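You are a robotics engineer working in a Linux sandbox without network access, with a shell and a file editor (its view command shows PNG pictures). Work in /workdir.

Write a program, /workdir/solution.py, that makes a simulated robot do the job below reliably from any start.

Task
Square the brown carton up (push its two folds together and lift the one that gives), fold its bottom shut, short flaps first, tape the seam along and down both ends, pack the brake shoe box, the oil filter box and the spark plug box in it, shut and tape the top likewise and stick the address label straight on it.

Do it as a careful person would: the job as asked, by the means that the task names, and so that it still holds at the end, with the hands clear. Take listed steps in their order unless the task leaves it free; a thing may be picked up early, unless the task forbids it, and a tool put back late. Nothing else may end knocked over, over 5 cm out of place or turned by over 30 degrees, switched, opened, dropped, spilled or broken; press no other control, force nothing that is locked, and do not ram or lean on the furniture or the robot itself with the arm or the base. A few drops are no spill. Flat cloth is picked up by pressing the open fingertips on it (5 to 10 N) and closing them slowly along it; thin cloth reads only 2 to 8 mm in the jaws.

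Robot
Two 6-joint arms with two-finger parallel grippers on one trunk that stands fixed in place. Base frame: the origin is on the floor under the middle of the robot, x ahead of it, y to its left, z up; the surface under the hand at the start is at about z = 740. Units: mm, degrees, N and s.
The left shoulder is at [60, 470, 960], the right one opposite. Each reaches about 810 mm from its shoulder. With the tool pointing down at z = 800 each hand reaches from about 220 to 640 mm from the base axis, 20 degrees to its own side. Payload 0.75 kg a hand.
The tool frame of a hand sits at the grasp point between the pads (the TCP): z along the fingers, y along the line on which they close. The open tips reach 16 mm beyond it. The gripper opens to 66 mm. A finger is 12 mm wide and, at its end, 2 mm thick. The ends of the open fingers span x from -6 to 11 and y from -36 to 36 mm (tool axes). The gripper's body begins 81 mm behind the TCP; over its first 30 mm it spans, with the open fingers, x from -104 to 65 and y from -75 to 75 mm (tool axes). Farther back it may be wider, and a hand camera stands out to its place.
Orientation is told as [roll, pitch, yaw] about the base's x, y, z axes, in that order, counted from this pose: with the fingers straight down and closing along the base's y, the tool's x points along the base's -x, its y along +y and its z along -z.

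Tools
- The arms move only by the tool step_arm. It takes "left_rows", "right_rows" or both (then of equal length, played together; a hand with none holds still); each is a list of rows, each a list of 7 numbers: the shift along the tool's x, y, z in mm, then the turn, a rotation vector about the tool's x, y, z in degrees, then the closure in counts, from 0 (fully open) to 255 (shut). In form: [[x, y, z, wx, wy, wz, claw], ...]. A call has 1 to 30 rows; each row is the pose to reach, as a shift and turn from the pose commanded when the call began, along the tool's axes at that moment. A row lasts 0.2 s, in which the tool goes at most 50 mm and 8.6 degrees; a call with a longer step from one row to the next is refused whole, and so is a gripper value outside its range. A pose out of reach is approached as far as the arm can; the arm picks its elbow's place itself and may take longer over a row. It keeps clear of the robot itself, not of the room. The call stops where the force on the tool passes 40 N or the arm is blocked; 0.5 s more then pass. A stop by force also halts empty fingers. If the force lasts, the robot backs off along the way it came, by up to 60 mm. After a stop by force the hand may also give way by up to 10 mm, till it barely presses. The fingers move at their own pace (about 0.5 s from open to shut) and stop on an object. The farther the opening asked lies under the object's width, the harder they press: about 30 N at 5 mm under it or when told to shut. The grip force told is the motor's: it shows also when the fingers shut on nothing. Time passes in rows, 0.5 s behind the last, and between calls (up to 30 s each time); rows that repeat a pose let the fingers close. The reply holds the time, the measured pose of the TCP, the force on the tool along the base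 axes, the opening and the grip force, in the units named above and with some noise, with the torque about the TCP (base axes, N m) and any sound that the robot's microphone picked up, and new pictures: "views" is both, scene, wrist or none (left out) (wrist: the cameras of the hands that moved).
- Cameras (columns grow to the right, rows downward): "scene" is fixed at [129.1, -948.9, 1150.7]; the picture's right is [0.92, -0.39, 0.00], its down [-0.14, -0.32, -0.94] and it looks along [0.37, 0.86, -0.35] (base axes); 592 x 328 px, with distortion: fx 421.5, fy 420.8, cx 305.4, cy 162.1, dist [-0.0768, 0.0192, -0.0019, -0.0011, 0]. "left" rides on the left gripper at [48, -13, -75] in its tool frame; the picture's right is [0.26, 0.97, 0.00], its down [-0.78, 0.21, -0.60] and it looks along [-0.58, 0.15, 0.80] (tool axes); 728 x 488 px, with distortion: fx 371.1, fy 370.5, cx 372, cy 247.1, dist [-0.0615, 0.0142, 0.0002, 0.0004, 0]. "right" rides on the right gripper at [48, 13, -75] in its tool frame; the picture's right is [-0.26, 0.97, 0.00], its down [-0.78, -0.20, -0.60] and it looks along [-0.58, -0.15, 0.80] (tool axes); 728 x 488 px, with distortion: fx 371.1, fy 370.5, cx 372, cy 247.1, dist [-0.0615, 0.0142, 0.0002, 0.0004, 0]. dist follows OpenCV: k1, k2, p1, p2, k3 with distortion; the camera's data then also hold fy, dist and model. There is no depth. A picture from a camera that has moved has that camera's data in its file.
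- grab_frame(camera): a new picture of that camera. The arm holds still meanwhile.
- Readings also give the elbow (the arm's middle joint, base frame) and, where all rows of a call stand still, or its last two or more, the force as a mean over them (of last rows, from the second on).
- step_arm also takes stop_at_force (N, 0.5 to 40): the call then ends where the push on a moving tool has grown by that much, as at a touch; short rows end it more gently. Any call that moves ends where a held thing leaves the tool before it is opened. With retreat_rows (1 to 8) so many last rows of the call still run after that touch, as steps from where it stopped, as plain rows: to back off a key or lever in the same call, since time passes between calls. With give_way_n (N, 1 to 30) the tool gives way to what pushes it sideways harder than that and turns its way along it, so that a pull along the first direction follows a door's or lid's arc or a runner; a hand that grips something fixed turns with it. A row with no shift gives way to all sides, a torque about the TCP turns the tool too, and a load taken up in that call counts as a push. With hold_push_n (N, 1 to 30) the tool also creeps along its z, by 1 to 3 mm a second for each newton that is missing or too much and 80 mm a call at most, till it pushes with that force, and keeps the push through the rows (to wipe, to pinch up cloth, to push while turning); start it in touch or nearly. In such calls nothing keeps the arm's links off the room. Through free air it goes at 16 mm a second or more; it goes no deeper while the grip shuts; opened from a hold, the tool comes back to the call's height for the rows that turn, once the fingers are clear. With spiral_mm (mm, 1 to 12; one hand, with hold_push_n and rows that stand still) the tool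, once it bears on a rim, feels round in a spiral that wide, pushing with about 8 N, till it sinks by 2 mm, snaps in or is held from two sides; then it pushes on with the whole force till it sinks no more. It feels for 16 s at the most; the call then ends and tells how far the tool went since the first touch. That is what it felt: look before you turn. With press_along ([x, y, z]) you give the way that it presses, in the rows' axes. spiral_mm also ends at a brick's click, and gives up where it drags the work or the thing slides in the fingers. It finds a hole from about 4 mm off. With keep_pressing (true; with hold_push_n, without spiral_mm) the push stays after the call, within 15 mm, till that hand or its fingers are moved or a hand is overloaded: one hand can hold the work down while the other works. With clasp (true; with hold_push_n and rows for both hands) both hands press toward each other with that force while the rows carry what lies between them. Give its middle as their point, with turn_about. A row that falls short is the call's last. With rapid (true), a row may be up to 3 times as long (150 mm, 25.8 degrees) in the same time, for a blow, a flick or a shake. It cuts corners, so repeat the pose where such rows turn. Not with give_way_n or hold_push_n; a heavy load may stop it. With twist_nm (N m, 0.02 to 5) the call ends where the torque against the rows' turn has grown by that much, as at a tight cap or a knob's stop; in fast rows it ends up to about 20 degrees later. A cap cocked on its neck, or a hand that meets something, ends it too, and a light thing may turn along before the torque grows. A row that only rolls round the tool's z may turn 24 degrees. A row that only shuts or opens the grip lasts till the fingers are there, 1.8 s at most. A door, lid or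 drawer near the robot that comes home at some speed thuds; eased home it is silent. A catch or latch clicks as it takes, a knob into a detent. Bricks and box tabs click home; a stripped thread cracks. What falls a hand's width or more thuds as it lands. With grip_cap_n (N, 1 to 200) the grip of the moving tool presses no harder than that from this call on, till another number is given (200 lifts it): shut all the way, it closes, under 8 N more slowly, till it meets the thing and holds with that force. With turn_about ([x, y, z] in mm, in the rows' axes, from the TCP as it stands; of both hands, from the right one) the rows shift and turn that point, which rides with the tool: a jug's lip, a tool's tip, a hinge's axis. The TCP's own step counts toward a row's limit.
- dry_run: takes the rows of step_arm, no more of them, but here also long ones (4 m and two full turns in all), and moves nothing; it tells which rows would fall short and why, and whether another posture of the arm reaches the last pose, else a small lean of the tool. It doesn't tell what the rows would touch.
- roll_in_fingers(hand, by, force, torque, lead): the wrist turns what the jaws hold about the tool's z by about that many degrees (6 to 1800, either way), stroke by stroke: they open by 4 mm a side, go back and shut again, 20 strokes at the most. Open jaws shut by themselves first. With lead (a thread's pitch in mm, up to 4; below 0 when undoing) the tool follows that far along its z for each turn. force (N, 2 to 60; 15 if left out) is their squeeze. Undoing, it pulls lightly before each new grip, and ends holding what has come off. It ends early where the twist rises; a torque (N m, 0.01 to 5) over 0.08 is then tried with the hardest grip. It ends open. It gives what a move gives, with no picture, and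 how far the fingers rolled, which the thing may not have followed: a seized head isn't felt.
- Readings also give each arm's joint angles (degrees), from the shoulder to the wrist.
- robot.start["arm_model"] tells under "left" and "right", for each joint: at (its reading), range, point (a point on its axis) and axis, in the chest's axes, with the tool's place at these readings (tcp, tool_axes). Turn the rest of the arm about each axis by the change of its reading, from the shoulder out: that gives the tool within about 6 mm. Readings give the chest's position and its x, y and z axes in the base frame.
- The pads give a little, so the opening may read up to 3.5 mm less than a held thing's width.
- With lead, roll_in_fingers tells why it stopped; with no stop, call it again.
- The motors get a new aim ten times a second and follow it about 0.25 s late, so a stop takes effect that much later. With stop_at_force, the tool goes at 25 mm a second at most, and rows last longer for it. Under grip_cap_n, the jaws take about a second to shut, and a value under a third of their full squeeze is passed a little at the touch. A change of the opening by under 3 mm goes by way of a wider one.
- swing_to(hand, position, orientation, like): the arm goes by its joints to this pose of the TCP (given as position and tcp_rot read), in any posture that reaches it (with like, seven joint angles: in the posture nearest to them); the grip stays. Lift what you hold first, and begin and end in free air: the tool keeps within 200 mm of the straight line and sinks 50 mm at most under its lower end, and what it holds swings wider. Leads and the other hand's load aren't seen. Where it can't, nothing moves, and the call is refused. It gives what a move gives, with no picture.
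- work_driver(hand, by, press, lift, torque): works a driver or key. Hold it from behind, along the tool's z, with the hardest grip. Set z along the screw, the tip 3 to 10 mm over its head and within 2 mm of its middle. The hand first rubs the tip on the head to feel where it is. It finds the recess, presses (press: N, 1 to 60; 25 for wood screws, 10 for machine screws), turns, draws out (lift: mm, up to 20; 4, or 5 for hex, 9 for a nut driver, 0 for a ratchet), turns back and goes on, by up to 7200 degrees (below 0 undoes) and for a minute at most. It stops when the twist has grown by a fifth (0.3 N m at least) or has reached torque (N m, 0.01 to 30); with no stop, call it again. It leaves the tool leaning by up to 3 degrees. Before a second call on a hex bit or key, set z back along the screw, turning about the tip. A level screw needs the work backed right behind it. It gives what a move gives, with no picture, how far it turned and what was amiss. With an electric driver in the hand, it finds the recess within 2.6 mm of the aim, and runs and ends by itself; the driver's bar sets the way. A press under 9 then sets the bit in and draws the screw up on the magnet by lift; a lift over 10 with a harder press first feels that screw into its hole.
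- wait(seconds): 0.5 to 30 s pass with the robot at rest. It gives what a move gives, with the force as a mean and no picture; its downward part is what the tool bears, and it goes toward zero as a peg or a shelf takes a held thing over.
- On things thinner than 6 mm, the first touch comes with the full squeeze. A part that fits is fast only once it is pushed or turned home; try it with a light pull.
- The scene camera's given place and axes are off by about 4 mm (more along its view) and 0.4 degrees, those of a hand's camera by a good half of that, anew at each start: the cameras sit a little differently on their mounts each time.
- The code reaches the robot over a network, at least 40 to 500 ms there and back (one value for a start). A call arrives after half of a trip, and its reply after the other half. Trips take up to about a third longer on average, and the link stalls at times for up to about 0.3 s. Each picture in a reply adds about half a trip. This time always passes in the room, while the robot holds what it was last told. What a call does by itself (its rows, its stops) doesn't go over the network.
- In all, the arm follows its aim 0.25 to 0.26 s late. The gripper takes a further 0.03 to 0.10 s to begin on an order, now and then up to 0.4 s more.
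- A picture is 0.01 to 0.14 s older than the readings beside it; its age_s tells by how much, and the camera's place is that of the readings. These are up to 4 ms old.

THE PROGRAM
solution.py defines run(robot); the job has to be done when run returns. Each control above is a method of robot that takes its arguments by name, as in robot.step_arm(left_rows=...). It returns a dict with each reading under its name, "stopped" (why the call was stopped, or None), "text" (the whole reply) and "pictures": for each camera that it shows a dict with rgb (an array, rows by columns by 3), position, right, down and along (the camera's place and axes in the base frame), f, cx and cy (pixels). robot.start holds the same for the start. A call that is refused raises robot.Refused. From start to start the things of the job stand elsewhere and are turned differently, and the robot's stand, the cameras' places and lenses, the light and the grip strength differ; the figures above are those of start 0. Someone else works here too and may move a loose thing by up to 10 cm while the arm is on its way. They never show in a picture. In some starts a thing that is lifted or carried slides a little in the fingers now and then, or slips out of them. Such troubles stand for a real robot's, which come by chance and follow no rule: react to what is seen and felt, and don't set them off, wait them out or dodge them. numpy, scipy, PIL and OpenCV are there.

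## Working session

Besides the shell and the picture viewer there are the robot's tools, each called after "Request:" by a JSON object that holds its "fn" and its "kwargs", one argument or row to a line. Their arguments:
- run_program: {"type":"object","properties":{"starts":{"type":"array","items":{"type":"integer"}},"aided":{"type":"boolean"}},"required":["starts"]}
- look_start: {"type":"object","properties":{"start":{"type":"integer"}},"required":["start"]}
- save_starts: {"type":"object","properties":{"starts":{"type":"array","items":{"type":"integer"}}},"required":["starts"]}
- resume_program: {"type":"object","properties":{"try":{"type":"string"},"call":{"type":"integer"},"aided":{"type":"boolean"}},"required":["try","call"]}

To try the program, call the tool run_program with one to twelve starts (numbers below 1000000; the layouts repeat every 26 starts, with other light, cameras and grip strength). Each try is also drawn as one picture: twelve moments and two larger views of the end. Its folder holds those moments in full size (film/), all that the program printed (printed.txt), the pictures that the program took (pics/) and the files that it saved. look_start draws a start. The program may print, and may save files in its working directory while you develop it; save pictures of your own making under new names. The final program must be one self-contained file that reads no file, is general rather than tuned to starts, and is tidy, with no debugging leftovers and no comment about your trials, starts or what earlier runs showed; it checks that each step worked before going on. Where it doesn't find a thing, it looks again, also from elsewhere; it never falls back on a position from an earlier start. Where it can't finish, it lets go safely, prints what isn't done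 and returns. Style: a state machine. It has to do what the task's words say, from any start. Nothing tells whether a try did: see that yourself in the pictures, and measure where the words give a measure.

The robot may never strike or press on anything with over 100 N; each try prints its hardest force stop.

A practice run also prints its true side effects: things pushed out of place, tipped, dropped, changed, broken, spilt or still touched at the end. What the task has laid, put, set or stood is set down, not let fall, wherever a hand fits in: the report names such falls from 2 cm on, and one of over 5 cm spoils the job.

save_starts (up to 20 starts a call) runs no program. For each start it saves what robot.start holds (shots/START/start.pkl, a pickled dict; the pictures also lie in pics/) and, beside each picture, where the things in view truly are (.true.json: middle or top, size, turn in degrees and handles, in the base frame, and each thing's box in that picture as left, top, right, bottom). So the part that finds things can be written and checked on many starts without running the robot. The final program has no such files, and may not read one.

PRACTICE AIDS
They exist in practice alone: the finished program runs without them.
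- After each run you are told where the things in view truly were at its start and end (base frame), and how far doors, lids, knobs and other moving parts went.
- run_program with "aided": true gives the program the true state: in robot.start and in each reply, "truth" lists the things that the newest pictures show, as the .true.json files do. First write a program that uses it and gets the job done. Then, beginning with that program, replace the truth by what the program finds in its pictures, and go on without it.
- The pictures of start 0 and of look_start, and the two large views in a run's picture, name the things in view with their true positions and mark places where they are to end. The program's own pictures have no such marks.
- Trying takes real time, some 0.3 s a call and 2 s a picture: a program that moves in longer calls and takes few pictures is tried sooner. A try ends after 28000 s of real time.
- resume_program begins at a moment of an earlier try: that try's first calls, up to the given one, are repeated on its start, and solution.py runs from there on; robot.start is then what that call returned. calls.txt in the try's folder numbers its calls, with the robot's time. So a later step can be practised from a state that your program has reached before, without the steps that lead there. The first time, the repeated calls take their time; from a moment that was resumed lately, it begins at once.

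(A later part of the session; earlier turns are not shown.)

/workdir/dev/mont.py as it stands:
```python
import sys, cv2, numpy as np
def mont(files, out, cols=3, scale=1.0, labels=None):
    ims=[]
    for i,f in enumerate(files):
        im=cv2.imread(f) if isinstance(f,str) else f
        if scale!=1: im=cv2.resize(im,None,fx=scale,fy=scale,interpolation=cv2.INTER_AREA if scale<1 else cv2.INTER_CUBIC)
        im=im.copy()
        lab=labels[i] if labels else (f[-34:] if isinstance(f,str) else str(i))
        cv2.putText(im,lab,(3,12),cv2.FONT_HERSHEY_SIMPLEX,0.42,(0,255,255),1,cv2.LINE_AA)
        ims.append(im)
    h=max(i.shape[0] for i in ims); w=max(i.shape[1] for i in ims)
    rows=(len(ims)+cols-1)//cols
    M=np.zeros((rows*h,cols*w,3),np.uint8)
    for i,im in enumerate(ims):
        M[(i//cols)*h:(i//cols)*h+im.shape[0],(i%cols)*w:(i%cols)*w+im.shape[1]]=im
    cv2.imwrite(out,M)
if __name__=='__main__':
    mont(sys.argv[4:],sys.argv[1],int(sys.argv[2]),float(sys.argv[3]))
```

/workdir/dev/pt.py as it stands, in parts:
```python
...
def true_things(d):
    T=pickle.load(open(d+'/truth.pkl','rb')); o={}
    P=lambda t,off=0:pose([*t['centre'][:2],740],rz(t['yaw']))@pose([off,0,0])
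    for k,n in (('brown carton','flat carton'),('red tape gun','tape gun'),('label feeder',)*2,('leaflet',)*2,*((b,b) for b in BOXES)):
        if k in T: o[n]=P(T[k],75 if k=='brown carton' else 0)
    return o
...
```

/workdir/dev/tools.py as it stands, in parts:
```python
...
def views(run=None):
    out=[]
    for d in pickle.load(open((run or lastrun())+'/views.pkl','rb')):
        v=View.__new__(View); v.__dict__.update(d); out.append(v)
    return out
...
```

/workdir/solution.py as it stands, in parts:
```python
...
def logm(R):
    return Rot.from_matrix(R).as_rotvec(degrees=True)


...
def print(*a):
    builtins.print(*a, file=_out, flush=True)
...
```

```bash
cd /workdir/dev
cat tools.py; cat > /tmp/m.py <<'E'
exec(open('/workdir/dev/pt.py').read())
ims=[]
for s in (2,5,22,20):
    d=glob.glob(f'/workdir/runs/051_*start{s}')[0]; V=views(d); U=true_things(d)
    print(s,{k:(U[k][:2,3].round(),round(logm(U[k][:3,:3])[2])) for k in ('leaflet','label feeder') if k in U})
    ims+=[V[i].rgb[...,::-1] for i in (3,4,7,8)]
mont(ims,'/workdir/view/a.png',4,0.55)
E
python3 /tmp/m.py; sed -n '/^def exp/,$p' ../runs/022*/solution.py
```

```text
import sys,pickle,glob,os
exec(open('/workdir/dev/kin.py').read()); exec(open('/workdir/dev/vis.py').read())
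sys.path.insert(0,'/workdir/dev')
from mont import mont
np.set_printoptions(suppress=True, precision=1, linewidth=200)
def lastrun(): return sorted(glob.glob('/workdir/runs/*'))[-1]
def views(run=None):
    out=[]
    for d in pickle.load(open((run or lastrun())+'/views.pkl','rb')):
        v=View.__new__(View); v.__dict__.update(d); out.append(v)
    return out
def ortho(v,F,xr,yr,z,s=4,step=10):
    gx,gy=np.meshgrid(np.arange(xr[0],xr[1],1/s),np.arange(yr[1],yr[0],-1/s))
    uv=v.project(apply(F,np.stack([gx,gy,np.full_like(gx,z)],-1))).astype(np.float32)
    im=cv2.remap(v.rgb[...,::-1],uv[...,0],uv[...,1],cv2.INTER_CUBIC); im=(255*(im/255.)**0.7).astype(np.uint8); o=im.copy()
    for x in range(math.ceil(xr[0]/step)*step,xr[1],step):
        u=int((x-xr[0])*s); cv2.line(o,(u,0),(u,im.shape[0]),(255,255,0),1)
        if x%(2*step)==0: cv2.putText(im,str(x),(u+1,im.shape[0]-4),0,0.4,(0,0,255),1)
    for y in range(math.ceil(yr[0]/step)*step,yr[1],step):
        u=int((yr[1]-y)*s); cv2.line(o,(0,u),(im.shape[1],u),(255,255,0),1)
        if y%(2*step)==0: cv2.putText(im,str(y),(2,u-1),0,0.4,(0,0,255),1)
    return cv2.addWeighted(im,0.75,o,0.25,0)
def tri(obs):
    A=np.zeros((3,3));b=np.zeros(3)
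    for v,px in obs:
        d=unit(v.rays([px])[0]); M=np.eye(3)-np.outer(d,d); A+=M; b+=M@v.T[:3,3]
    p=np.linalg.solve(A,b); return p,[round(float(np.linalg.norm(v.project(p)-px)),1) for v,px in obs]
2 {'leaflet': (array([ 729., -200.]), -90), 'label feeder': (array([471., 120.]), -90)}
5 {'leaflet': (array([ 662., -126.]), -81), 'label feeder': (array([507., 189.]), -81)}
22 {'label feeder': (array([621., 120.]), -90)}
20 {'leaflet': (array([823., -75.]), -90), 'label feeder': (array([643., 100.]), -88)}
def expm(w):
    """Rotation matrix of a rotation vector in degrees."""
    return cv2.Rodrigues(np.radians(np.asarray(w, float)))[0]


def logm(R):
    return Rot.from_matrix(R).as_rotvec(degrees=True)


def from_rpy(r):
    return rz(r[2]) @ ry(r[1]) @ rx(r[0]) @ DOWN


def to_rpy(R):
    return Rot.from_matrix(R @ DOWN).as_euler('xyz', degrees=True)


def aim(z, y):
    """Tool axes with the fingers along z, closing as nearly along y as can be."""
    z = unit(z)
    y = unit(np.asarray(y, float) - z * np.dot(y, z))
    return np.column_stack([np.cross(y, z), y, z])


def pose(p, R=np.eye(3)):
    T = np.eye(4)
    T[:3, :3], T[:3, 3] = R, p
    return T


def inv(T):
    return pose(-T[:3, :3].T @ T[:3, 3], T[:3, :3].T)


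def apply(T, P):
    return np.asarray(P, float) @ T[:3, :3].T + T[:3, 3]


def wrap(a, period=360.0):
    return (a + period / 2) % period - period / 2


def chain(hand, q):
    """Tool pose, and a point on and the direction of each joint axis."""
    R1 = rz(q[0])
    R2 = R1 @ ry(q[1])
    R3 = R2 @ ry(q[2])
    R4 = R3 @ rz(q[3])
    R5 = R4 @ ry(q[4])
    s = SHOULDER[hand]
    e = s + R2 @ vec(60, 0, 300)
    w = e + FORE * R3[:, 2]
    T = pose(w + WRIST * R5[:, 2], R5 @ rz(q[5]))
    return T, np.array([s, s, e, w, w, w]), np.array([EZ, R1[:, 1], R1[:, 1], R3[:, 2], R4[:, 1], R5[:, 2]])


def fk(hand, q):
    return chain(hand, q)[0]


def ik(hand, T, near=None):
    """Joint angles for a tool pose (the wrist's posture nearest to `near`), or None beyond the arm's length."""
    w = T[:3, 3] - WRIST * T[:3, 2] - SHOULDER[hand]
    r, d = math.hypot(w[0], w[1]), np.linalg.norm(w)
    c = (d * d - UPPER ** 2 - FORE ** 2) / (2 * UPPER * FORE)
    if abs(c) > 1:
        return None
    bend = math.acos(c)
    q1 = math.degrees(math.atan2(w[1], w[0]))
    q2 = math.degrees(math.atan2(r, w[2]) - math.atan2(FORE * math.sin(bend), UPPER + FORE * c)) - UPPER_BEND
    q3 = math.degrees(bend) + UPPER_BEND
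    M = (rz(q1) @ ry(q2 + q3)).T @ T[:3, :3]
    q5 = math.degrees(math.acos(min(1, max(-1, M[2, 2]))))
    q4 = math.degrees(math.atan2(M[1, 2], M[0, 2]))
    q6 = math.degrees(math.atan2(M[2, 1], -M[2, 0]))
    a, b = vec(q1, q2, q3, q4, q5, q6), vec(q1, q2, q3, wrap(q4 + 180), -q5, wrap(q6 + 180))
    if near is None:
        return a
    for q in (a, b):
        q[[3, 5]] = near[[3, 5]] + wrap(q[[3, 5]] - near[[3, 5]])
    return a if np.abs(a - near).sum() <= np.abs(b - near).sum() else b


def slack(q):
    """Degrees left to the nearest joint stop or to the stretched elbow."""
    if q is None:
        return -99.0
    return float(min((q - Q_LO).min(), (Q_HI - q).min(), q[2] - 22))


def joints(hand, reading):
    return np.delete(np.array(reading[hand + '_joint angles'], float), 2) * SIGN[hand]


def read_pose(hand, reading):
    return pose(reading[hand + '_position'], from_rpy(reading[hand + '_tcp_rot']))


def blend(A, B, s):
    return pose(A[:3, 3] + s * (B[:3, 3] - A[:3, 3]), A[:3, :3] @ expm(s * logm(A[:3, :3].T @ B[:3, :3])))


def apart(A, B):
    return float(np.linalg.norm(A[:3, 3] - B[:3, 3])), float(np.linalg.norm(logm(A[:3, :3].T @ B[:3, :3])))


class View:
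    """A picture with its lens and the camera's pose (columns: right, down, along)."""

    def __init__(self, pic):
        self.rgb = np.ascontiguousarray(pic['rgb'])
        self.h, self.w = self.rgb.shape[:2]
        self.K = np.array([[pic['f'], 0, pic['cx']], [0, pic.get('fy', pic['f']), pic['cy']], [0, 0, 1.0]])
        self.dist = np.array(pic.get('dist', np.zeros(5)), float)
        u, _, vt = np.linalg.svd(np.column_stack([pic['right'], pic['down'], pic['along']]))
        self.T = pose(pic['position'], u @ vt)

    def project(self, P, T=None):
        T = self.T if T is None else T
        c = (np.asarray(P, float) - T[:3, 3]) @ T[:3, :3]
        z = np.maximum(c[..., 2], 1e-3)
        x, y = c[..., 0] / z, c[..., 1] / z
        r2 = np.minimum(x * x + y * y, 2.5)
        k1, k2, p1, p2, k3 = self.dist
        s = 1 + r2 * (k1 + r2 * (k2 + r2 * k3))
        xc, yc = np.clip(x, -2, 2), np.clip(y, -2, 2)
        u = x * s + 2 * p1 * xc * yc + p2 * (r2 + 2 * xc * xc)
        v = y * s + p1 * (r2 + 2 * yc * yc) + 2 * p2 * xc * yc
        return np.stack([self.K[0, 0] * u + self.K[0, 2], self.K[1, 1] * v + self.K[1, 2]], -1)

    def rays(self, px, T=None):
        T = self.T if T is None else T
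        n = cv2.undistortPoints(np.asarray(px, float).reshape(-1, 1, 2), self.K, self.dist).reshape(-1, 2)
        return np.column_stack([n, np.ones(len(n))]) @ T[:3, :3].T

    def on_level(self, px, z, T=None):
        T = self.T if T is None else T
        d = self.rays(px, T)
        return T[:3, 3] + d * ((z - T[2, 3]) / np.minimum(d[:, 2], -1e-6))[:, None]

CAMERA = {'left': pose((48, -13, -75), aim((-0.58, 0.15, 0.80), (-0.78, 0.21, -0.60))),
          'right': pose((48, 13, -75), aim((-0.58, -0.15, 0.80), (-0.78, -0.20, -0.60)))}



def grid(xs, ys, zs, step=13.0):
    """Points on the faces of a box."""
    axes = [np.linspace(a, b, max(2, int((b - a) / step) + 2)) for a, b in (xs, ys, zs)]
    P = np.stack(np.meshgrid(*axes, indexing='ij'), -1).reshape(-1, 3)
    return P[((P == P.min(0)) | (P == P.max(0))).any(1)]


def block(T, xs, ys, zs):
    """A box given by its extents in the frame T: its centre's pose and half sizes."""
    lo, hi = np.array([xs, ys, zs], float).T
    return T @ pose((lo + hi) / 2), (hi - lo) / 2


HAND_PARTS = [((-38, 25), (-75, 75), (-104, -78)), ((25, 63), (-25, 25), (-97, -73)),
              ((-115, -38), (-25, 25), (-145, -98)), ((-35, 35), (-35, 35), (-230, -104))]
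HAND_POINTS = np.vstack([grid(*part, step=16) for part in HAND_PARTS])
FINGER_Z, FINGER_THICK = [15, 0, -20, -40, -60, -78], [2, 7, 14, 24, 28, 28]


def finger_points(width, skip):
    """Points on both fingers, without the last `skip` mm of their tips."""
    points = []
    for z in np.arange(15.0 - skip, -79, -11):
        s = min(1, (15 - z) / 73)
        inner, outer = width / 2 + 0.087 * (15 - z), width / 2 + np.interp(-z, np.negative(FINGER_Z), FINGER_THICK)
        points += [(x, y, z) for x in np.linspace(-1.5 - 26.5 * s, 8.5 + 21.5 * s, 2 + int(3 * s))
                   for y in (inner, outer, -inner, -outer)]
    return np.array(points).reshape(-1, 3)


def hand_blocks(T, width):
    fingers = [((-14, 18), (-width / 2 - 14, width / 2 + 14), (-20, 15)),
               ((-28, 30), (-width / 2 - 28, width / 2 + 28), (-78, -20))]
    return [block(T, *part) for part in HAND_PARTS + fingers]


def link_blocks(hand, q):
    _, P, _ = chain(hand, q)
    return [block(pose(a, aim(b - a, np.cross(b - a, EZ + 0.01))), (-r, r), (-r, r), (-20, np.linalg.norm(b - a) + 20))
            for a, b, r in ((P[1], P[2], 42), (P[2], P[3], 36))]


def clearance(points, blocks):
    """Least distance from the points to the boxes; below zero inside."""
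    least = 200.0
    middle = points.mean(0)
    radius = np.linalg.norm(points - middle, axis=1).max()
    for T, half in blocks:
        if np.linalg.norm(np.maximum(np.abs((middle - T[:3, 3]) @ T[:3, :3]) - half, 0)) - radius < least:
            d = np.abs((points - T[:3, 3]) @ T[:3, :3]) - half
            out = np.maximum(d, 0)
            least = min(least, (np.sqrt((out * out).sum(1)) + np.minimum(d.max(1), 0)).min())
    return least


LONG, WIDE, TALL, FLAP = 220.0, 150.0, 101.0, 76.0
SIDES = ('front', 'right', 'back', 'left')
ROBOT_STAND = block(np.eye(4), (-400, 175), (-700, 700), (700, 853))


class Carton:
    """The carton. Its frame lies in its middle: x along the long walls, y toward the top, z from front to back."""

    def __init__(self, T, shear=2.0, flaps=None):
        self.T, self.shear = T, shear
        self.flaps = {(side, end): 0.0 for side in SIDES for end in (-1, 1)}
        self.flaps.update(flaps or {})

    def but(self, T=None, shear=None, flaps=None):
        return Carton(self.T if T is None else T, self.shear if shear is None else shear, {**self.flaps, **(flaps or {})})

    def wall(self, side):
        """Frame in the middle of a wall's card: y toward the top, z outward."""
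        u = ry(-self.shear) @ EX
        at, out = (-WIDE / 2 * u, -EZ) if side in ('front', 'back') else (LONG / 2 * EX, np.cross(EY, u))
        sign = 1 if side in ('front', 'right') else -1
        return self.T @ pose(sign * (at + 2 * out), aim(sign * out, EY))

    def flap(self, side, end, angle=None):
        """Frame on a flap's crease: y toward its free edge, z outward."""
        angle = self.flaps[side, end] if angle is None else angle
        crease = 50.8 if side in ('front', 'back') else 46.8
        return self.wall(side) @ pose((0, end * crease, 0), rz(90 - 90 * end) @ rx(-angle))

    def blocks(self):
        boxes = []
        for side in SIDES:
            half = LONG / 2 if side in ('front', 'back') else WIDE / 2
            boxes.append(block(self.wall(side), (-half, half), (-TALL / 2, TALL / 2), (-1.5, 1.5)))
            boxes += [block(self.flap(side, end), (3 - half, half - 3), (0, FLAP), (-1.5, 1.5)) for end in (-1, 1)]
        return boxes

    @staticmethod
    def lying(front, shear, flaps=None):
        """The carton on its front wall, from the frame under that wall's middle."""
        return Carton(front @ pose(3.5 * EZ + WIDE / 2 * ry(-shear) @ EX), shear, flaps)


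class Room:
    """What one arm has to keep clear of."""

    def __init__(self, hand, blocks, width=66.0, skip=0.0):
        self.hand, self.blocks = hand, list(blocks) + [ROBOT_STAND]
        self.points = np.vstack([HAND_POINTS, finger_points(width, skip)])

    def gap(self, q):
        T, P, _ = chain(self.hand, q)
        points = apply(T, self.points)
        forearm = P[2] + np.linspace(0, 1, 12)[:, None] * (P[3] - P[2])
        return min(clearance(points, self.blocks), points[:, 2].min() - TABLE, clearance(forearm, self.blocks) - 38)

    def way(self, start, goal, offset, margin=18.0):
        """A clear path of joint angles, by two random trees that grow toward each other."""
        scale = vec(8, 8, 6, 3, 3.5, 1.5)
        ends = [(q, self.gap(q) - 2) for q in (start, goal)]

        def free(a, b):
            n = int(np.linalg.norm((b - a) * scale) / 14) + 1
            for k in np.argsort(np.arange(1, n + 1) * 0.618 % 1) + 1:
                q = a + (b - a) * k / n
                need = min([margin] + [gap + 0.12 * np.linalg.norm((q - end) * scale) for end, gap in ends])
                if slack(q - offset) < 0.6 or self.gap(q) < need:
                    return False
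            return True

        def tidy(path):
            for _ in range(25):
                if len(path) > 2:
                    i, j = sorted(rng.choice(len(path), 2, replace=False))
                    if j > i + 1 and free(path[i], path[j]):
                        path = path[:i + 1] + path[j:]
            return path

        rng = np.random.default_rng(0)
        if free(start, goal):
            return [goal]
        trees = [[(start, None)], [(goal, None)]]
        for k in range(900):
            grown, other = trees[k % 2], trees[1 - k % 2]
            mix = start + rng.uniform(-0.1, 1.1) * (goal - start)
            aimed = mix + vec(0, -12, 0, 0, 0, 0) + rng.normal(0, 1, 6) * vec(12, 14, 16, 15, 15, 15) * (0.5 + k / 200)
            node = min(grown, key=lambda n: np.linalg.norm((n[0] - aimed) * scale))
            q = node[0] + (aimed - node[0]) * min(1, 110 / np.linalg.norm((aimed - node[0]) * scale))
            if not free(node[0], q):
                continue
            grown.append((q, node))
            near = min(other, key=lambda n: np.linalg.norm((n[0] - q) * scale))
            if free(q, near[0]):
                halves = [[], []]
                for half, n in zip(halves, (grown[-1], near)):
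                    while n is not None:
                        half.append(n[0])
                        n = n[1]
                return tidy(halves[k % 2][::-1] + halves[1 - k % 2])[1:]
        return None

# Servo model, per joint: sag (degrees per N m of weight), friction at rest and its growth with the load.
SAG = vec(0, 0.154, 0.11, 0.6, 0.4, 0)
STICK = vec(0.24, 0.15, 0.10, 0.30, 0.12, 0.42)
STICK_LOAD = vec(0, 0.07, 0.085, 0.1, 0.06, 0.5)
FLEX = vec(0, 0.03, -0.2, 0, 0, 0)
GIVE = vec(0.78, 0.2, 0.17, 0.6, 0.4, 2.0)
OPEN, SHUT = 0, 255


class Trouble(Exception):
    """A step did not work."""


class Arm:
    """One arm: turns true tool poses into commands, allowing for joint offsets, sag and friction."""

    def __init__(self, hand, reading):
        self.hand = hand
        self.offset = np.zeros(6)
        self.mount = np.eye(4)
        self.load = (0.0, np.zeros(3))
        self.way = np.zeros(6)
        self.bias = np.zeros(6)
        self.point = vec(3.5, 0, 15)
        self.grip = OPEN if reading[hand + '_gripper_width'] > 60 else SHUT
        self.take(reading)
        self.adopt()

    def take(self, reading):
        self.read = read_pose(self.hand, reading)
        q = ik(self.hand, self.read, joints(self.hand, reading))
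        self.q_read = joints(self.hand, reading) if q is None else q
        self.width = reading[self.hand + '_gripper_width']
        self.force = np.array(reading[self.hand + '_force'], float)
< truncated lines 367-572 >
...idth = arm.q_read.copy(), inv(arm.read) @ view.told, arm.width
            view.tool = arm.actual
            view.T = view.tool @ view.local @ arm.mount
        return view

import pickle, time, builtins, traceback
np.set_printoptions(suppress=True, precision=1, linewidth=220)
_out = open('out.txt', 'w')
def print(*a):
    builtins.print(*a, file=_out, flush=True)
DRY = False
CAL11 = dict(left=([-.31,-.06,.46,1.11,.28,2.14],[1.27,-1.16,-.7,-.22,-.1,-.1]), right=([1.24,.93,-.37,-3.44,-.1,-3.34],[1.56,.9,4.06,-.2,.14,.06]))
CK = None
class Proxy:
    def __init__(s, robot, body): s.r, s.b, s.start, s.Refused = robot, body, robot.start, robot.Refused
    def __getattr__(s, name):
        def call(**k):
            s.b.snap(); return getattr(s.r, name)(**k)
        return call
class XB(Body):
    def snap(s):
        s.states[s.calls] = pickle.dumps(dict(arms={h: s.arm[h].__dict__ for h in HANDS}, truth=s.truth, now=s.now, calls=s.calls, v=s.v,
            K=getattr(s, 'K', Carton(np.eye(4))).__dict__, last={k: v for k, v in s.last.items() if k not in ('pictures', 'arm_model')}))
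    def wait(s, t): s.note(s.robot.wait(seconds=t))
    def __init__(s, robot, cal=CAL11):
        s.states = {}; s.v = {}; robot = Proxy(robot, s)
        s.watch = ['brown carton']; s.truth = {}; s.now = {}; s.views = []; s.calls = 0; s.log = []
        super().__init__(robot)
        for h, (o, m) in (cal or {}).items():
            s.arm[h].offset = vec(*o); s.arm[h].mount = pose(m[:3], expm(m[3:])); s.arm[h].adopt()
        s.note(robot.start); s.calls = 0
        if CK:
            import base64, zlib
            c = pickle.loads(zlib.decompress(base64.b64decode(CK)))
            for h in HANDS: s.arm[h].__dict__.update(c['arms'][h])
            s.truth, s.now, s.calls, s.v = c['truth'], c['now'], c['calls'], c['v']; s.K = Carton(np.eye(4)); s.K.__dict__.update(c['K'])
    def note(s, r):
        s.calls += 1
        if r.get('pictures'):
            s.now = {t['name'].replace('brown carton ', ''): t for t in r.get('truth', [])}
            s.truth.update(s.now)
        if r.get('stopped'): print('STOPPED', r['stopped'])
        for l in (r.get('text') or '').split('\n'):
            if l and not l.startswith(('t:', 'left', 'right', 'chest', 'stopped', 'picture', 'taken', 'stops so')) and s.calls > 1: print('TXT', l[:200])
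        return super().note(r)
    def show(s, tag='', hs=HANDS):
        t = f"#{s.calls} {tag} t={s.last['t']:.0f}"
        for h in HANDS:
            a = s.arm[h]; s.log.append((h, ik(h, a.sent, a.q_read), a.q_read, a.force, np.array(s.last[h + '_wrist_torque']), a.weight(a.q_read)))
        for h in hs:
            a = s.arm[h]; A = a.actual
            t += f" | {h[0]} {A[:3,3].round()} e{A[:3,3]-a.goal[:3,3]} {logm(A[:3,:3]@a.goal[:3,:3].T)} F{a.force.round()} w{a.width}"
        print(t.replace('. ', ' ').replace('.]', ']').replace('  ', ' ').replace('  ', ' '))
    def angles(s):
        ang = ' '.join(f"{k[0]}{k.split()[1][0].upper()}={t['now']:.0f}" for k, t in sorted(s.now.items()) if 'now' in t and (abs(t['now']) > 1.5 and k != 'back wall'))
        line = ang + ''.join(f" {k.split()[-1]}{[round(a) for a in t['centre']]} y{t['yaw']:.0f} t{t['tilt']}" for k, t in s.now.items() if k in s.watch)
        if line != getattr(s, 'line', ''): print('    ', line)
        s.line = line
    def look(s, camera='scene'):
        v = super().look(camera); v.truth = dict(s.now); v.call = s.calls; v.arms = {h: (s.arm[h].actual, s.arm[h].width) for h in HANDS}
        s.views.append(dict(v.__dict__)); s.angles(); return v
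    def save(s):
        s.snap(); pickle.dump(s.states, open('states.pkl', 'wb'))
        pickle.dump(s.views, open('views.pkl', 'wb')); pickle.dump(s.log, open('log.pkl', 'wb'))
    def sync(s):
        for h in HANDS: s.swing(h, s.arm[h].goal)
    def carton(s):
        '''the model fitted to the truth of the parts in the last picture'''
        N = s.now; fl = {}; shear = getattr(s, 'K', Carton(np.eye(4))).shear
        old = getattr(s, 'K', None)
        if old: fl = dict(old.flaps)
        for k, t in N.items():
            w = k.split()
            if w[-1] == 'flap': fl[w[0], 1 if w[1] == 'top' else -1] = t['now']
            if w[-1] == 'wall': shear = 180 - t['now'] if w[0] == 'back' else t['now']
        K = Carton(np.eye(4), shear, fl); A, B = [], []
        for k, t in N.items():
            w = k.split()
            if k == 'brown carton': A.append(K.wall('front')[:3, 3]); B.append(t['centre'])
            if w[-1] == 'wall': A.append(K.wall(w[0])[:3, 3]); B.append(t['centre'])
            if w[-1] == 'flap':
                F = K.flap(w[0], 1 if w[1] == 'top' else -1); A += [F[:3, 3], apply(F, (0, 38, 0))]; B += [t['pivot'], t['centre']]
        A, B = np.array(A), np.array(B, float)
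        R = Rot.align_vectors(B - B.mean(0), A - A.mean(0))[0].as_matrix()
        K.T = pose(B.mean(0) - R @ A.mean(0), R); s.K = K
        res = np.abs(apply(K.T, A) - B).max()
        print('     K', K.T[:3, 3], 'X', (K.T[:3, 0] * 100).round(), 'Y', (K.T[:3, 1] * 100).round(), f'res {res:.1f}')
        return K
    def things(s):
        out = []
        for k, t in s.truth.items():
            if 'size' in t and 'centre' in t and k not in ('brown carton', 'address label', 'red tape gun'):
                out.append((pose(t['centre'], rz(t['yaw'])), np.array(t['size']) / 2))
        G = pose([464, -426, 740], rz(10))
        out += [block(G, (-153, -22), (-30, -9), (0, 44)), block(G, (-22, 94), (-46, 62), (0, 58)), block(G, (94, 154), (-62, -15), (0, 54))]
        return out + [block(np.eye(4), (733, 926), (-310, 110), (740, 1005))]
def run(robot):
    b = XB(robot)
    try: exp(b)
    except Exception: print(traceback.format_exc())
    b.save()
def tip(p, z, y, off=(0,0,14)):
    R = aim(z, y); return pose(vec(*p) - R @ vec(*off), R)
def camat(b, h, pos, target, right, up=14):
    z = unit(vec(*target) - vec(*pos)); x = unit(vec(*right) - z*(z@vec(*right)))
    C = pose(pos, np.column_stack([x, np.cross(z, x), z]) @ rx(-up))
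    return C @ inv(CAMERA[h])
def glide(b, h, T, q=None):
    a = b.arm[h]
    if q is None:
        q = ik(h, T, a.q)
        if slack(q) < 2: q = ik(h, T)
    n = max(1, int(np.abs(q - a.q).max() / 3))
    return b.move(**{h: [fk(h, a.q + (q - a.q) * (k + 1) / n) for k in range(n)]})

CK = b'eJzFWXt4FNXZ3yUXIASMmAYUxSlajJpsd3MPBWeQwGIjEYKQ0CSETXaS2WXZWfZCQsIlUCAJTguVoRWxNkofCrUGrNjGis5IbcEKFoWK/fpBg62RkmBQCkI/+vidOZfZ3ZnMJmCfp/vH7s4573nP+3uvZ97TEr/9NYsJflaL6UK8w78sIMJ/HrYuiP5xDq9T5OKERL6uLsAGRSHNG1rmW2mpruX9rGVZyBN0Ofx+x0pRSK72s7W8NxD0h2qD4jZRSICUojDc60Qk28Ri00ZxhrlGbBVLxfRic3HiRpFLEhKcwZU+VlkyrK5AbG9Ds3GCeapYUlLy7S/BB34Vm4JiTfsM66ldvmlJp05IXRM39s7r6pSWg6ddvtP0by+nV2459BndN0+ZeY++W5meaGZEsExIWMaHvEGRG8klK1JwY4gM8cXxm0QurX1Gywuv7Xjm2pf9dPo7v6xp3F1Jp5W92lG5uVIqhRv9U32eanm+/AKgm+tz/2V3A09vOaRs/LlE1skTJodmLOdVujr46ZFMMT8XaShnvId3OEU7GdXLG7cRSjveiI/CZZMoxDUAjetXJ6LVVrIn/pUGecay1bgcgVhMPx3mv3/LCcl027m1+y6cpk1JM/Me3vYnyeR0JW+ZdEAy7Us/lrj6sGQqX/uLL+r+hpgm+HjXgIaJBprMRMO0ILPG1/tdPrF4lhDvZ4HeYpl3UXt9iiVzr9RRtrr67s/66ZWNW8+nvfccgniuiVl74qMrJ1M/ob8dPL+0eX0nnXTiT59fT+2RspVPYBGz7ccTva9M6JFO/mz2795KWy+FXv/81B2TPpGe3gE+b7Zq5DMwb+LyagNBiRKnJ86a86SFkZ/rSux9MH0m83bHLOuKy+XM9bEJT+x6ZL68YaP8eknndKbizLYXV79fhb27weUMcqKdsV+C4goJdby/lo2hVSj1jtsZ9GuW0e+rEtJqgB0kVvZ8/UXfsiM7Jcua7twxV/vp0P6CE7Y3n6MfefzsfbdITczONfzb9Es99Op1Y+/qq9pN91W88JdTG3qkyaMXNFceK2OSTjWIe5/oke7sql98dMMKurZoZ8H8V3qk3TvmjMmd1DY0ZZqXx9Dj89NKz+54hpG/2P7HbxTNnsnYT8gV9eMWMc/3XC2b+e9S+UeXXhKODnuYWfKHjitjHlpM3Il3eGIC37Rn7eXfHG8/SAS5VlX5k9fHtk2Fj1QT813XkW66/hN6eGVq9uTdP5ia8YxQ+On7H0ubTyz5+YWT5Qx5JlAwvfTed3LTxB8N0YsSfH42MFAkDiU5hIQEv6uegwmeS+D8XKKxElGqvYRT6wW60362KbXzlAQz68ZRqtegVJwkK/y5CbH09+6B/h9eBUnRmdg3754p86S+JTP2hkxO+oqyweWr9EefnU+tSptHT7vn5NjPAd3y/ZvP3L7TQx87qnz66Dfk5HupEU6p6oJ10sHtHuln9vVX+gAdrAHTUoakP27SV86v3ANDzq2GOTVKJFsMfs233Fr24y5aJ0pLzQcJ53fSpm2/zrq29QhtOre96Fj/LhjCXMHNJVSOLjZxTCwD7iuxPHv62dek+PP0/x76db90umw8t+6ll5GBilYx9zceXjB98hmpdszPF09a8wb9j55/ZJ/9opeGeWk+K198fcQ3343rk0os+b1Jv3mRXhPouVs+cAal0QXC0AxoN9aW49L2fe/Pz2KeWpr83CfLC5jFrZOKxuZXMCc/2xxID5bLn1pvc9VmFctV7yybXbZpDkJdYmfmtiCHeMxYccgHU2VU0Mdj7x+HWCyMpbS1BddK8i1dkudJ28Gn3+mXHjj8r4yjnfvoxE+LZNPIVcyG+vX707aekQ5Urrrr/9pfpR/JzufM/b10XN8Ds8tKnPLG/6m49sGlXmlk6dltF772An2g9OU/eK+ekRZ+96571z02RKVVGStt/c7u6T+tz2HijyaOO/zoFOae6oftj8ZXMB0Tpw0/+r1Fco1dar0lt1he0nVL0tGDxQixM6abvCLnrD+wfipx/ldGDcvP7/8eyptMM/Pg6V88dPvlbgnnyYOz9h47lHtPLz2DP5N3fLxTxs9qniT0Ozufocb96omhIV56k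xkSpEhwjAUFVTkDJ9f4+QYvVevwB3kvOhV7HctYUTMhJNaCoulnxSox3c40H4fc7PIUxNbOtM6Ff1hQXF1NmGppC55cxOA/KSZMFbfS0SDa5YUyfBbigy5PUCweJiTV8XywOsj7qpsQj1aKbNCIloaEMTV+x1KWCnA8S9XwjTDRH9aNcm/D9Q0+vN5DZGjdgxhx70CCKoKgmPyZjoXkjoXz6Lsgb/wxWqA2KxEo0eUNuJwsFuS2SL1ReEqIA5gQopV4H3kq2bB9f5REbjLuYFRBiKYAet7loeqAulh/JHrNKEbf3I1ZrSCmaJWj9nqE7KX+KQqjZ2pajNEvUc0R8Dn8SymfJ1QfKZBmFAsUmovXO1XHaYkSaAERtMAU/QcK5Ow2FKi1mwg02uF0KgcIyuOoYT1YHs0gFmfdCLxaddX2xihx5hMpKjEB8QhkFJ1+2om7tbcQcW6t8/PeIFBCMMgvo+o8Dh8WaWKUo+ipsIwrkBfYZVUjrbMRb2G48v7qYQPAsSBpkOyerpLisHQob4grACUI/ZDfC37jHY2uAFxGi01n7Z2pzXb6Il5GP9s1r3fjxC4WHMVcK/gg4t64HwtSqBMkzsuDcKb/DCvG08LIABcKVvM+1otWLtQqLySk1Dhqlw6glLuilKIjIjqxYlEYIoqQgs1yiegCe5o8VyYkI7AuuCtEC9xVhVYiCpCIAiSiAO5fCPpWsh/xE2E83u96OEn82xCs0nEYFKyOiIDFmzOPEyTtR7Rg92tJNrcZgd1AwO5F1lLNTsCSBBWx3/EbADsSGq3B4SGhl6Y3KZwlOQrvIk9XbUl0qxVd9U/VYBgMEb25A/OqIbyeuKiKziyEB5xjMUSHJjAUPTyrTa+PE7dQNXXjohNeasoR0iNEh+fLbGPRk2Feo+pY1sn6o8p41ER0GV/3Id5KTX9tJKIjyvhiIlAVoSqVMRUp42iClHFTjDLeHi7jKOMBosiQmDBAUlRJsNpbSCL6FpGMpDk1INYRR1CLbGs5IrmJ6F9rMtxvKAExGvqNBucdes/SwXyKeBdDlPehFmYbITFpSHQwaRL3NIl7SRP3a47r9ruRuB8NIzsmzGgKAnMP1u504l4CpYWJNSE/bNKQ6GEaFzMC8yLZT8tsSDCT/ayTCjp8LFUfgudl9zfMwPWjh933gTHIYTXeRG7qwLu14TLkvp/QBHA1Y6qJ4ufg7dwPmpXHe9GjOwM8FZvcmWRh+DSGs5zuRECOv/Kq/ZrtHeBkAhslg55M9FSkMC3BzB3Ecu1bNZYLthASAq3tuJHlBnXQRpkw69Dud93eMqjlxiAgMROOhoS4qIqim2z8lAboOp+OpMMA6OAVeE0HYSZr9xsC0BA6jinwjnC/505w76tvKNyH3F+5M9zH3N+5Xu58ZL1z36l4sf6g4k4C4+6FyleZ8rVE+XIotJq05p6iDEYUf3eqMjDA6Ze7OMDpz22CPKMzhLtIGdQWCrfVrLwIJdSCXQJicYpgXgHACuZiWPbMj8dscCIl7VEbnPBnxC5UJlqamTVccNSXX/ZLhO6Df15/rGPWY3TR8IKyVvMimTzD6fhdBzE9XSqcy79UOtQGZ4BjHX7RTqiFBAUYup1KgGhFeCW0KXxT4t6gxL45YoTza2k4fxSBEK9oU8+pXccpTscpLooAuFS8xxFAl2bDA8ASPtYploB6zzYGxfKcOJMpOIXKtlpykhSnqPbxAVfQxXunUBU5YDQ3g7JZbZaCDCo/z2rJqkJEwVpftZ8H6yoyrZb8DCozJxv+FORZbJgEdvkBQZ4lB0xkWbLAt1WdbfC7Asohw788pBBZLXlgudVitcHvXEyl3KD4WH81vEKYQuXkWwrJhCPgI1sArmjUrVzXUA5vPUiigGl2liU7g8rJUgQATDOowkJFyPx85X92LpTLZitUQbGeGr4BrMvKK4AU2QUWII7NlmOzWKuSYHaJ0k4u5J9pywfSA+bWPEs+IQvrJ89SCGjybAorsLONUBD1ZOZCzeQp87mWQjKt14+CwYbUU0CoNPrJy7NY1ZkoBZFhjYZsBQqCrBzFylBDNmuBYurMwnwodm6OoqTcwrDYqo6yIX1mji0HrssCC61IjxTcJECBCOcbKAelpE/KUcOHQBrgWJAKeM99AaqJ4usAn1zEJqvQqur4htbbbJhBNmRQy7GBIBVhpEw0bVXUW5gXQeNohBqosCnzVvxltdqqMhRtK5DwmDKQieaIksBgFchZQZAEHkINV5RQVe9AZaXpHC4AiwLwBQDU/DdhzWDBwT4iiiC11IM42eWZf0aFRV6wCY6wQkRAIc6349ojm0m1fXUH5nyrLrxQn+Bj365TSdOW6ys1K4zVx1rEdV2KNuBEO413w5tFOhWSj5mMsDAz0auPmozsTHkff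I8Dr0oMHpn+MqKRq9ArHsELXQ3x88mYNvR1hJf5wUlUMPHBQKP5VUVoE5mdjzUvLMBgR0cFKCKfQNRZIhDhZmHVj4qIVkgspx7FvMdjgzHjVEXqYxcp/29YDfTB9MuHtlTeb6cP4BdI4bYBIllUW/74mBetfrVGjNUHNQKU9SjGUYDYROi/Aosil6/EoIvxCDNHwPofFRHriKEHG0Be2Y35PNmNDWC5sZgXo1qXsp/CbL55g7GP+FRgfDIWEPhDdAqAZC0EPQkTO/N9E6aPSAcKLTQXeftQtUbfkfdR750zMlllOjyqpYPTEqbV07Es6d0DuqE267G+/xvNeuX96A14iNO0590yeYkx7tC7DxEa4ya9+y1zhPbcv0NvSL/XvyGRbr0q0aB9+hSsNl2fPiyXrlWPxFG79WH4mv58GL5xiz68jXGXHu1HGvUx4C/RGUTToA9LZNyjD0tk3KbHEuFOvbFErd1aiTQt+rBAxl36sEDGjXpiEgMV6Tv2qkBG3b8I4+Fegr4BGKPfHu4FbtD2AqP67cYdQdxvZxaiGjmEfruKaZCWcxjaig4CTSbQcNdZf+1AKFQtqN1n99+VTbEO3D2YefgNuBP1ZsL5zX2OCGDchnafj4r5XrIiBuxY7bYwZuOOm/sipBms6TYw3PB5icCV9HCNu283Adeo5R7hueQGV9d1NzCZsdOGMTSTxqyu/Y4wMAvRuXRIGAa7HotwVXLVo7uYijQbaUUxk1Uqcjk2mNl0rcQwZONLMQSZ3IkNCfIgl18RiLGPRNxHpQyAmOhlnmpj0vwbLC51rfAIxB26vYnnfNW41HR/wnFp2CKOikvjLvFXMHC4XfwfgBvzdiMCbxfeU3fhEIW3w4jqq5hXvezQnRZvAm/05VNERTe8eApXdONrp0Equv6uKSxPdJdelSdGl16VJ0aX/q2oLr3xIYwkwwgjxmrQs6GQ5f8B3ogaXw=='

DZ = dict(left=0, right=-2.9)
def cframe(b):
    b.look(); t = b.truth['brown carton']
    return pose([t['centre'][0], t['centre'][1], 740], rz(t['yaw']))
def gaps(b, W=None):
    W = b.things() if W is None else W
    print('     gaps', [round(Room(h, W, b.arm[h].width, 30).gap(b.arm[h].q)) for h in HANDS])
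def square(b, C, top=118, yl=-22):
    def L(t, x, z, y=yl): return C @ tip([x, y, z], ry(-t) @ -EZ, EY, (-1.5, 0, 15))
    def Rr(t, x, z, y=-4): return C @ tip([x, y, z - 2.9], ry(t) @ -EZ, -EY, (-1.5, 0, 15))
    def arc(th, rho=150, s=0):
        f = vec(110, 0, 3.5) + ry(-th) @ vec(rho, 0, -(150 - rho) / 4)
        return Rr(min(32 + th * .4, 58), f[0] - s, f[2])
    def larc(th, rho, t):
        f = vec(-110, 0, 3.5) + ry(-th) @ vec(rho, 0, 3.5)
        return L(t, f[0], f[2], -12)
    W = b.things() + Carton.lying(C, 2).blocks()
    b.travel('left', L(25, -122, 30), W, grip=70); b.travel('right', Rr(32, 272, 30), W)
    b.move(left=L(25, -118, 4.5), right=Rr(32, 268, 8.7), speed=5); b.settle(*HANDS, within=0.6); b.show('down')
    s = 16
    b.move(left=L(25, -110 + s, 4.5, yl - 6), right=Rr(32, 260 - s, 8.7, -8), speed=4); b.show('squeeze')
    b.move(right=[Rr(32, 260 - s - up * up / 300, 8.7 + up, -8) for up in (20, 45)], speed=4); b.show('up'); b.look()
    b.move(left=[L(25, -100, 4.5), L(35, -105, 5), L(43, -109, 5)], right=[arc(30, 150, 10), arc(42, 148, 5), arc(54, 142, 2)], speed=6, turn=3); b.show('54'); b.look()
    b.move(left=L(43, -113, 5), right=[arc(th, 140) for th in np.linspace(60, 86, 6)], speed=8); b.show('86'); b.look()
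    b.move(left=[L(43, -121, 8), L(52, -121, 58, -12), larc(88, 55, 52)], speed=8); b.show('left up'); b.look()
    for a in ((92, 98, 104), (108, 113, top)):
        b.move(left=[larc(th, 55, 52) for th in a], right=[arc(th, 140) for th in a], speed=6); b.show(f'{a[-1]}'); b.look(); gaps(b)
    a = np.linspace(top, 88, 6)
    b.move(left=[pose(-C[:3, 0] * (top - th) * 0.9) @ larc(th, 55, 52) for th in a], right=[pose(C[:3, 0] * (top - th) * 0.5) @ arc(th, 140) for th in a], speed=6); b.show('back'); b.look()
    b.wait(5); b.look(); b.carton()
def exp(b):
    C = pose([445, -26, 740], rz(-91))
    def L(t, x, z, y=-22): return C @ tip([x, y, z], ry(-t) @ -EZ, EY, (-1.5, 0, 15))
    def Rr(t, x, z, y=-4): return C @ tip([x, y, z - 2.9], ry(t) @ -EZ, -EY, (-1.5, 0, 15))
    def both(th, s=0):
        g = max(0, th - 92)
        l = vec(110, 0, 5) + ry(g) @ vec(-222, 0, 0); f = vec(110, 0, 3.5) + ry(g - th) @ vec(140, 0, -2.5)
        return L(43 + g / 3, l[0] - s, l[2]), Rr(58, f[0] + s, f[2])
    for a in ((92, 98, 104, 110, 116), (122, 128, 134, 138)):
        P = [both(th) for th in a]
        b.move(left=[p[0] for p in P], right=[p[1] for p in P], speed=8); b.show(f'{a[-1]}'); b.look(); b.carton()
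    b.wait(2)
    P = [both(th) for th in np.linspace(138, 92, 8)]
    b.move(left=[p[0] for p in P], right=[p[1] for p in P], speed=8); b.show('back'); b.look(); b.carton()
    b.move(left=L(43, -130, 5), right=Rr(58, 200, 140), speed=6); b.look(); b.wait(10); b.look(); b.carton()
```

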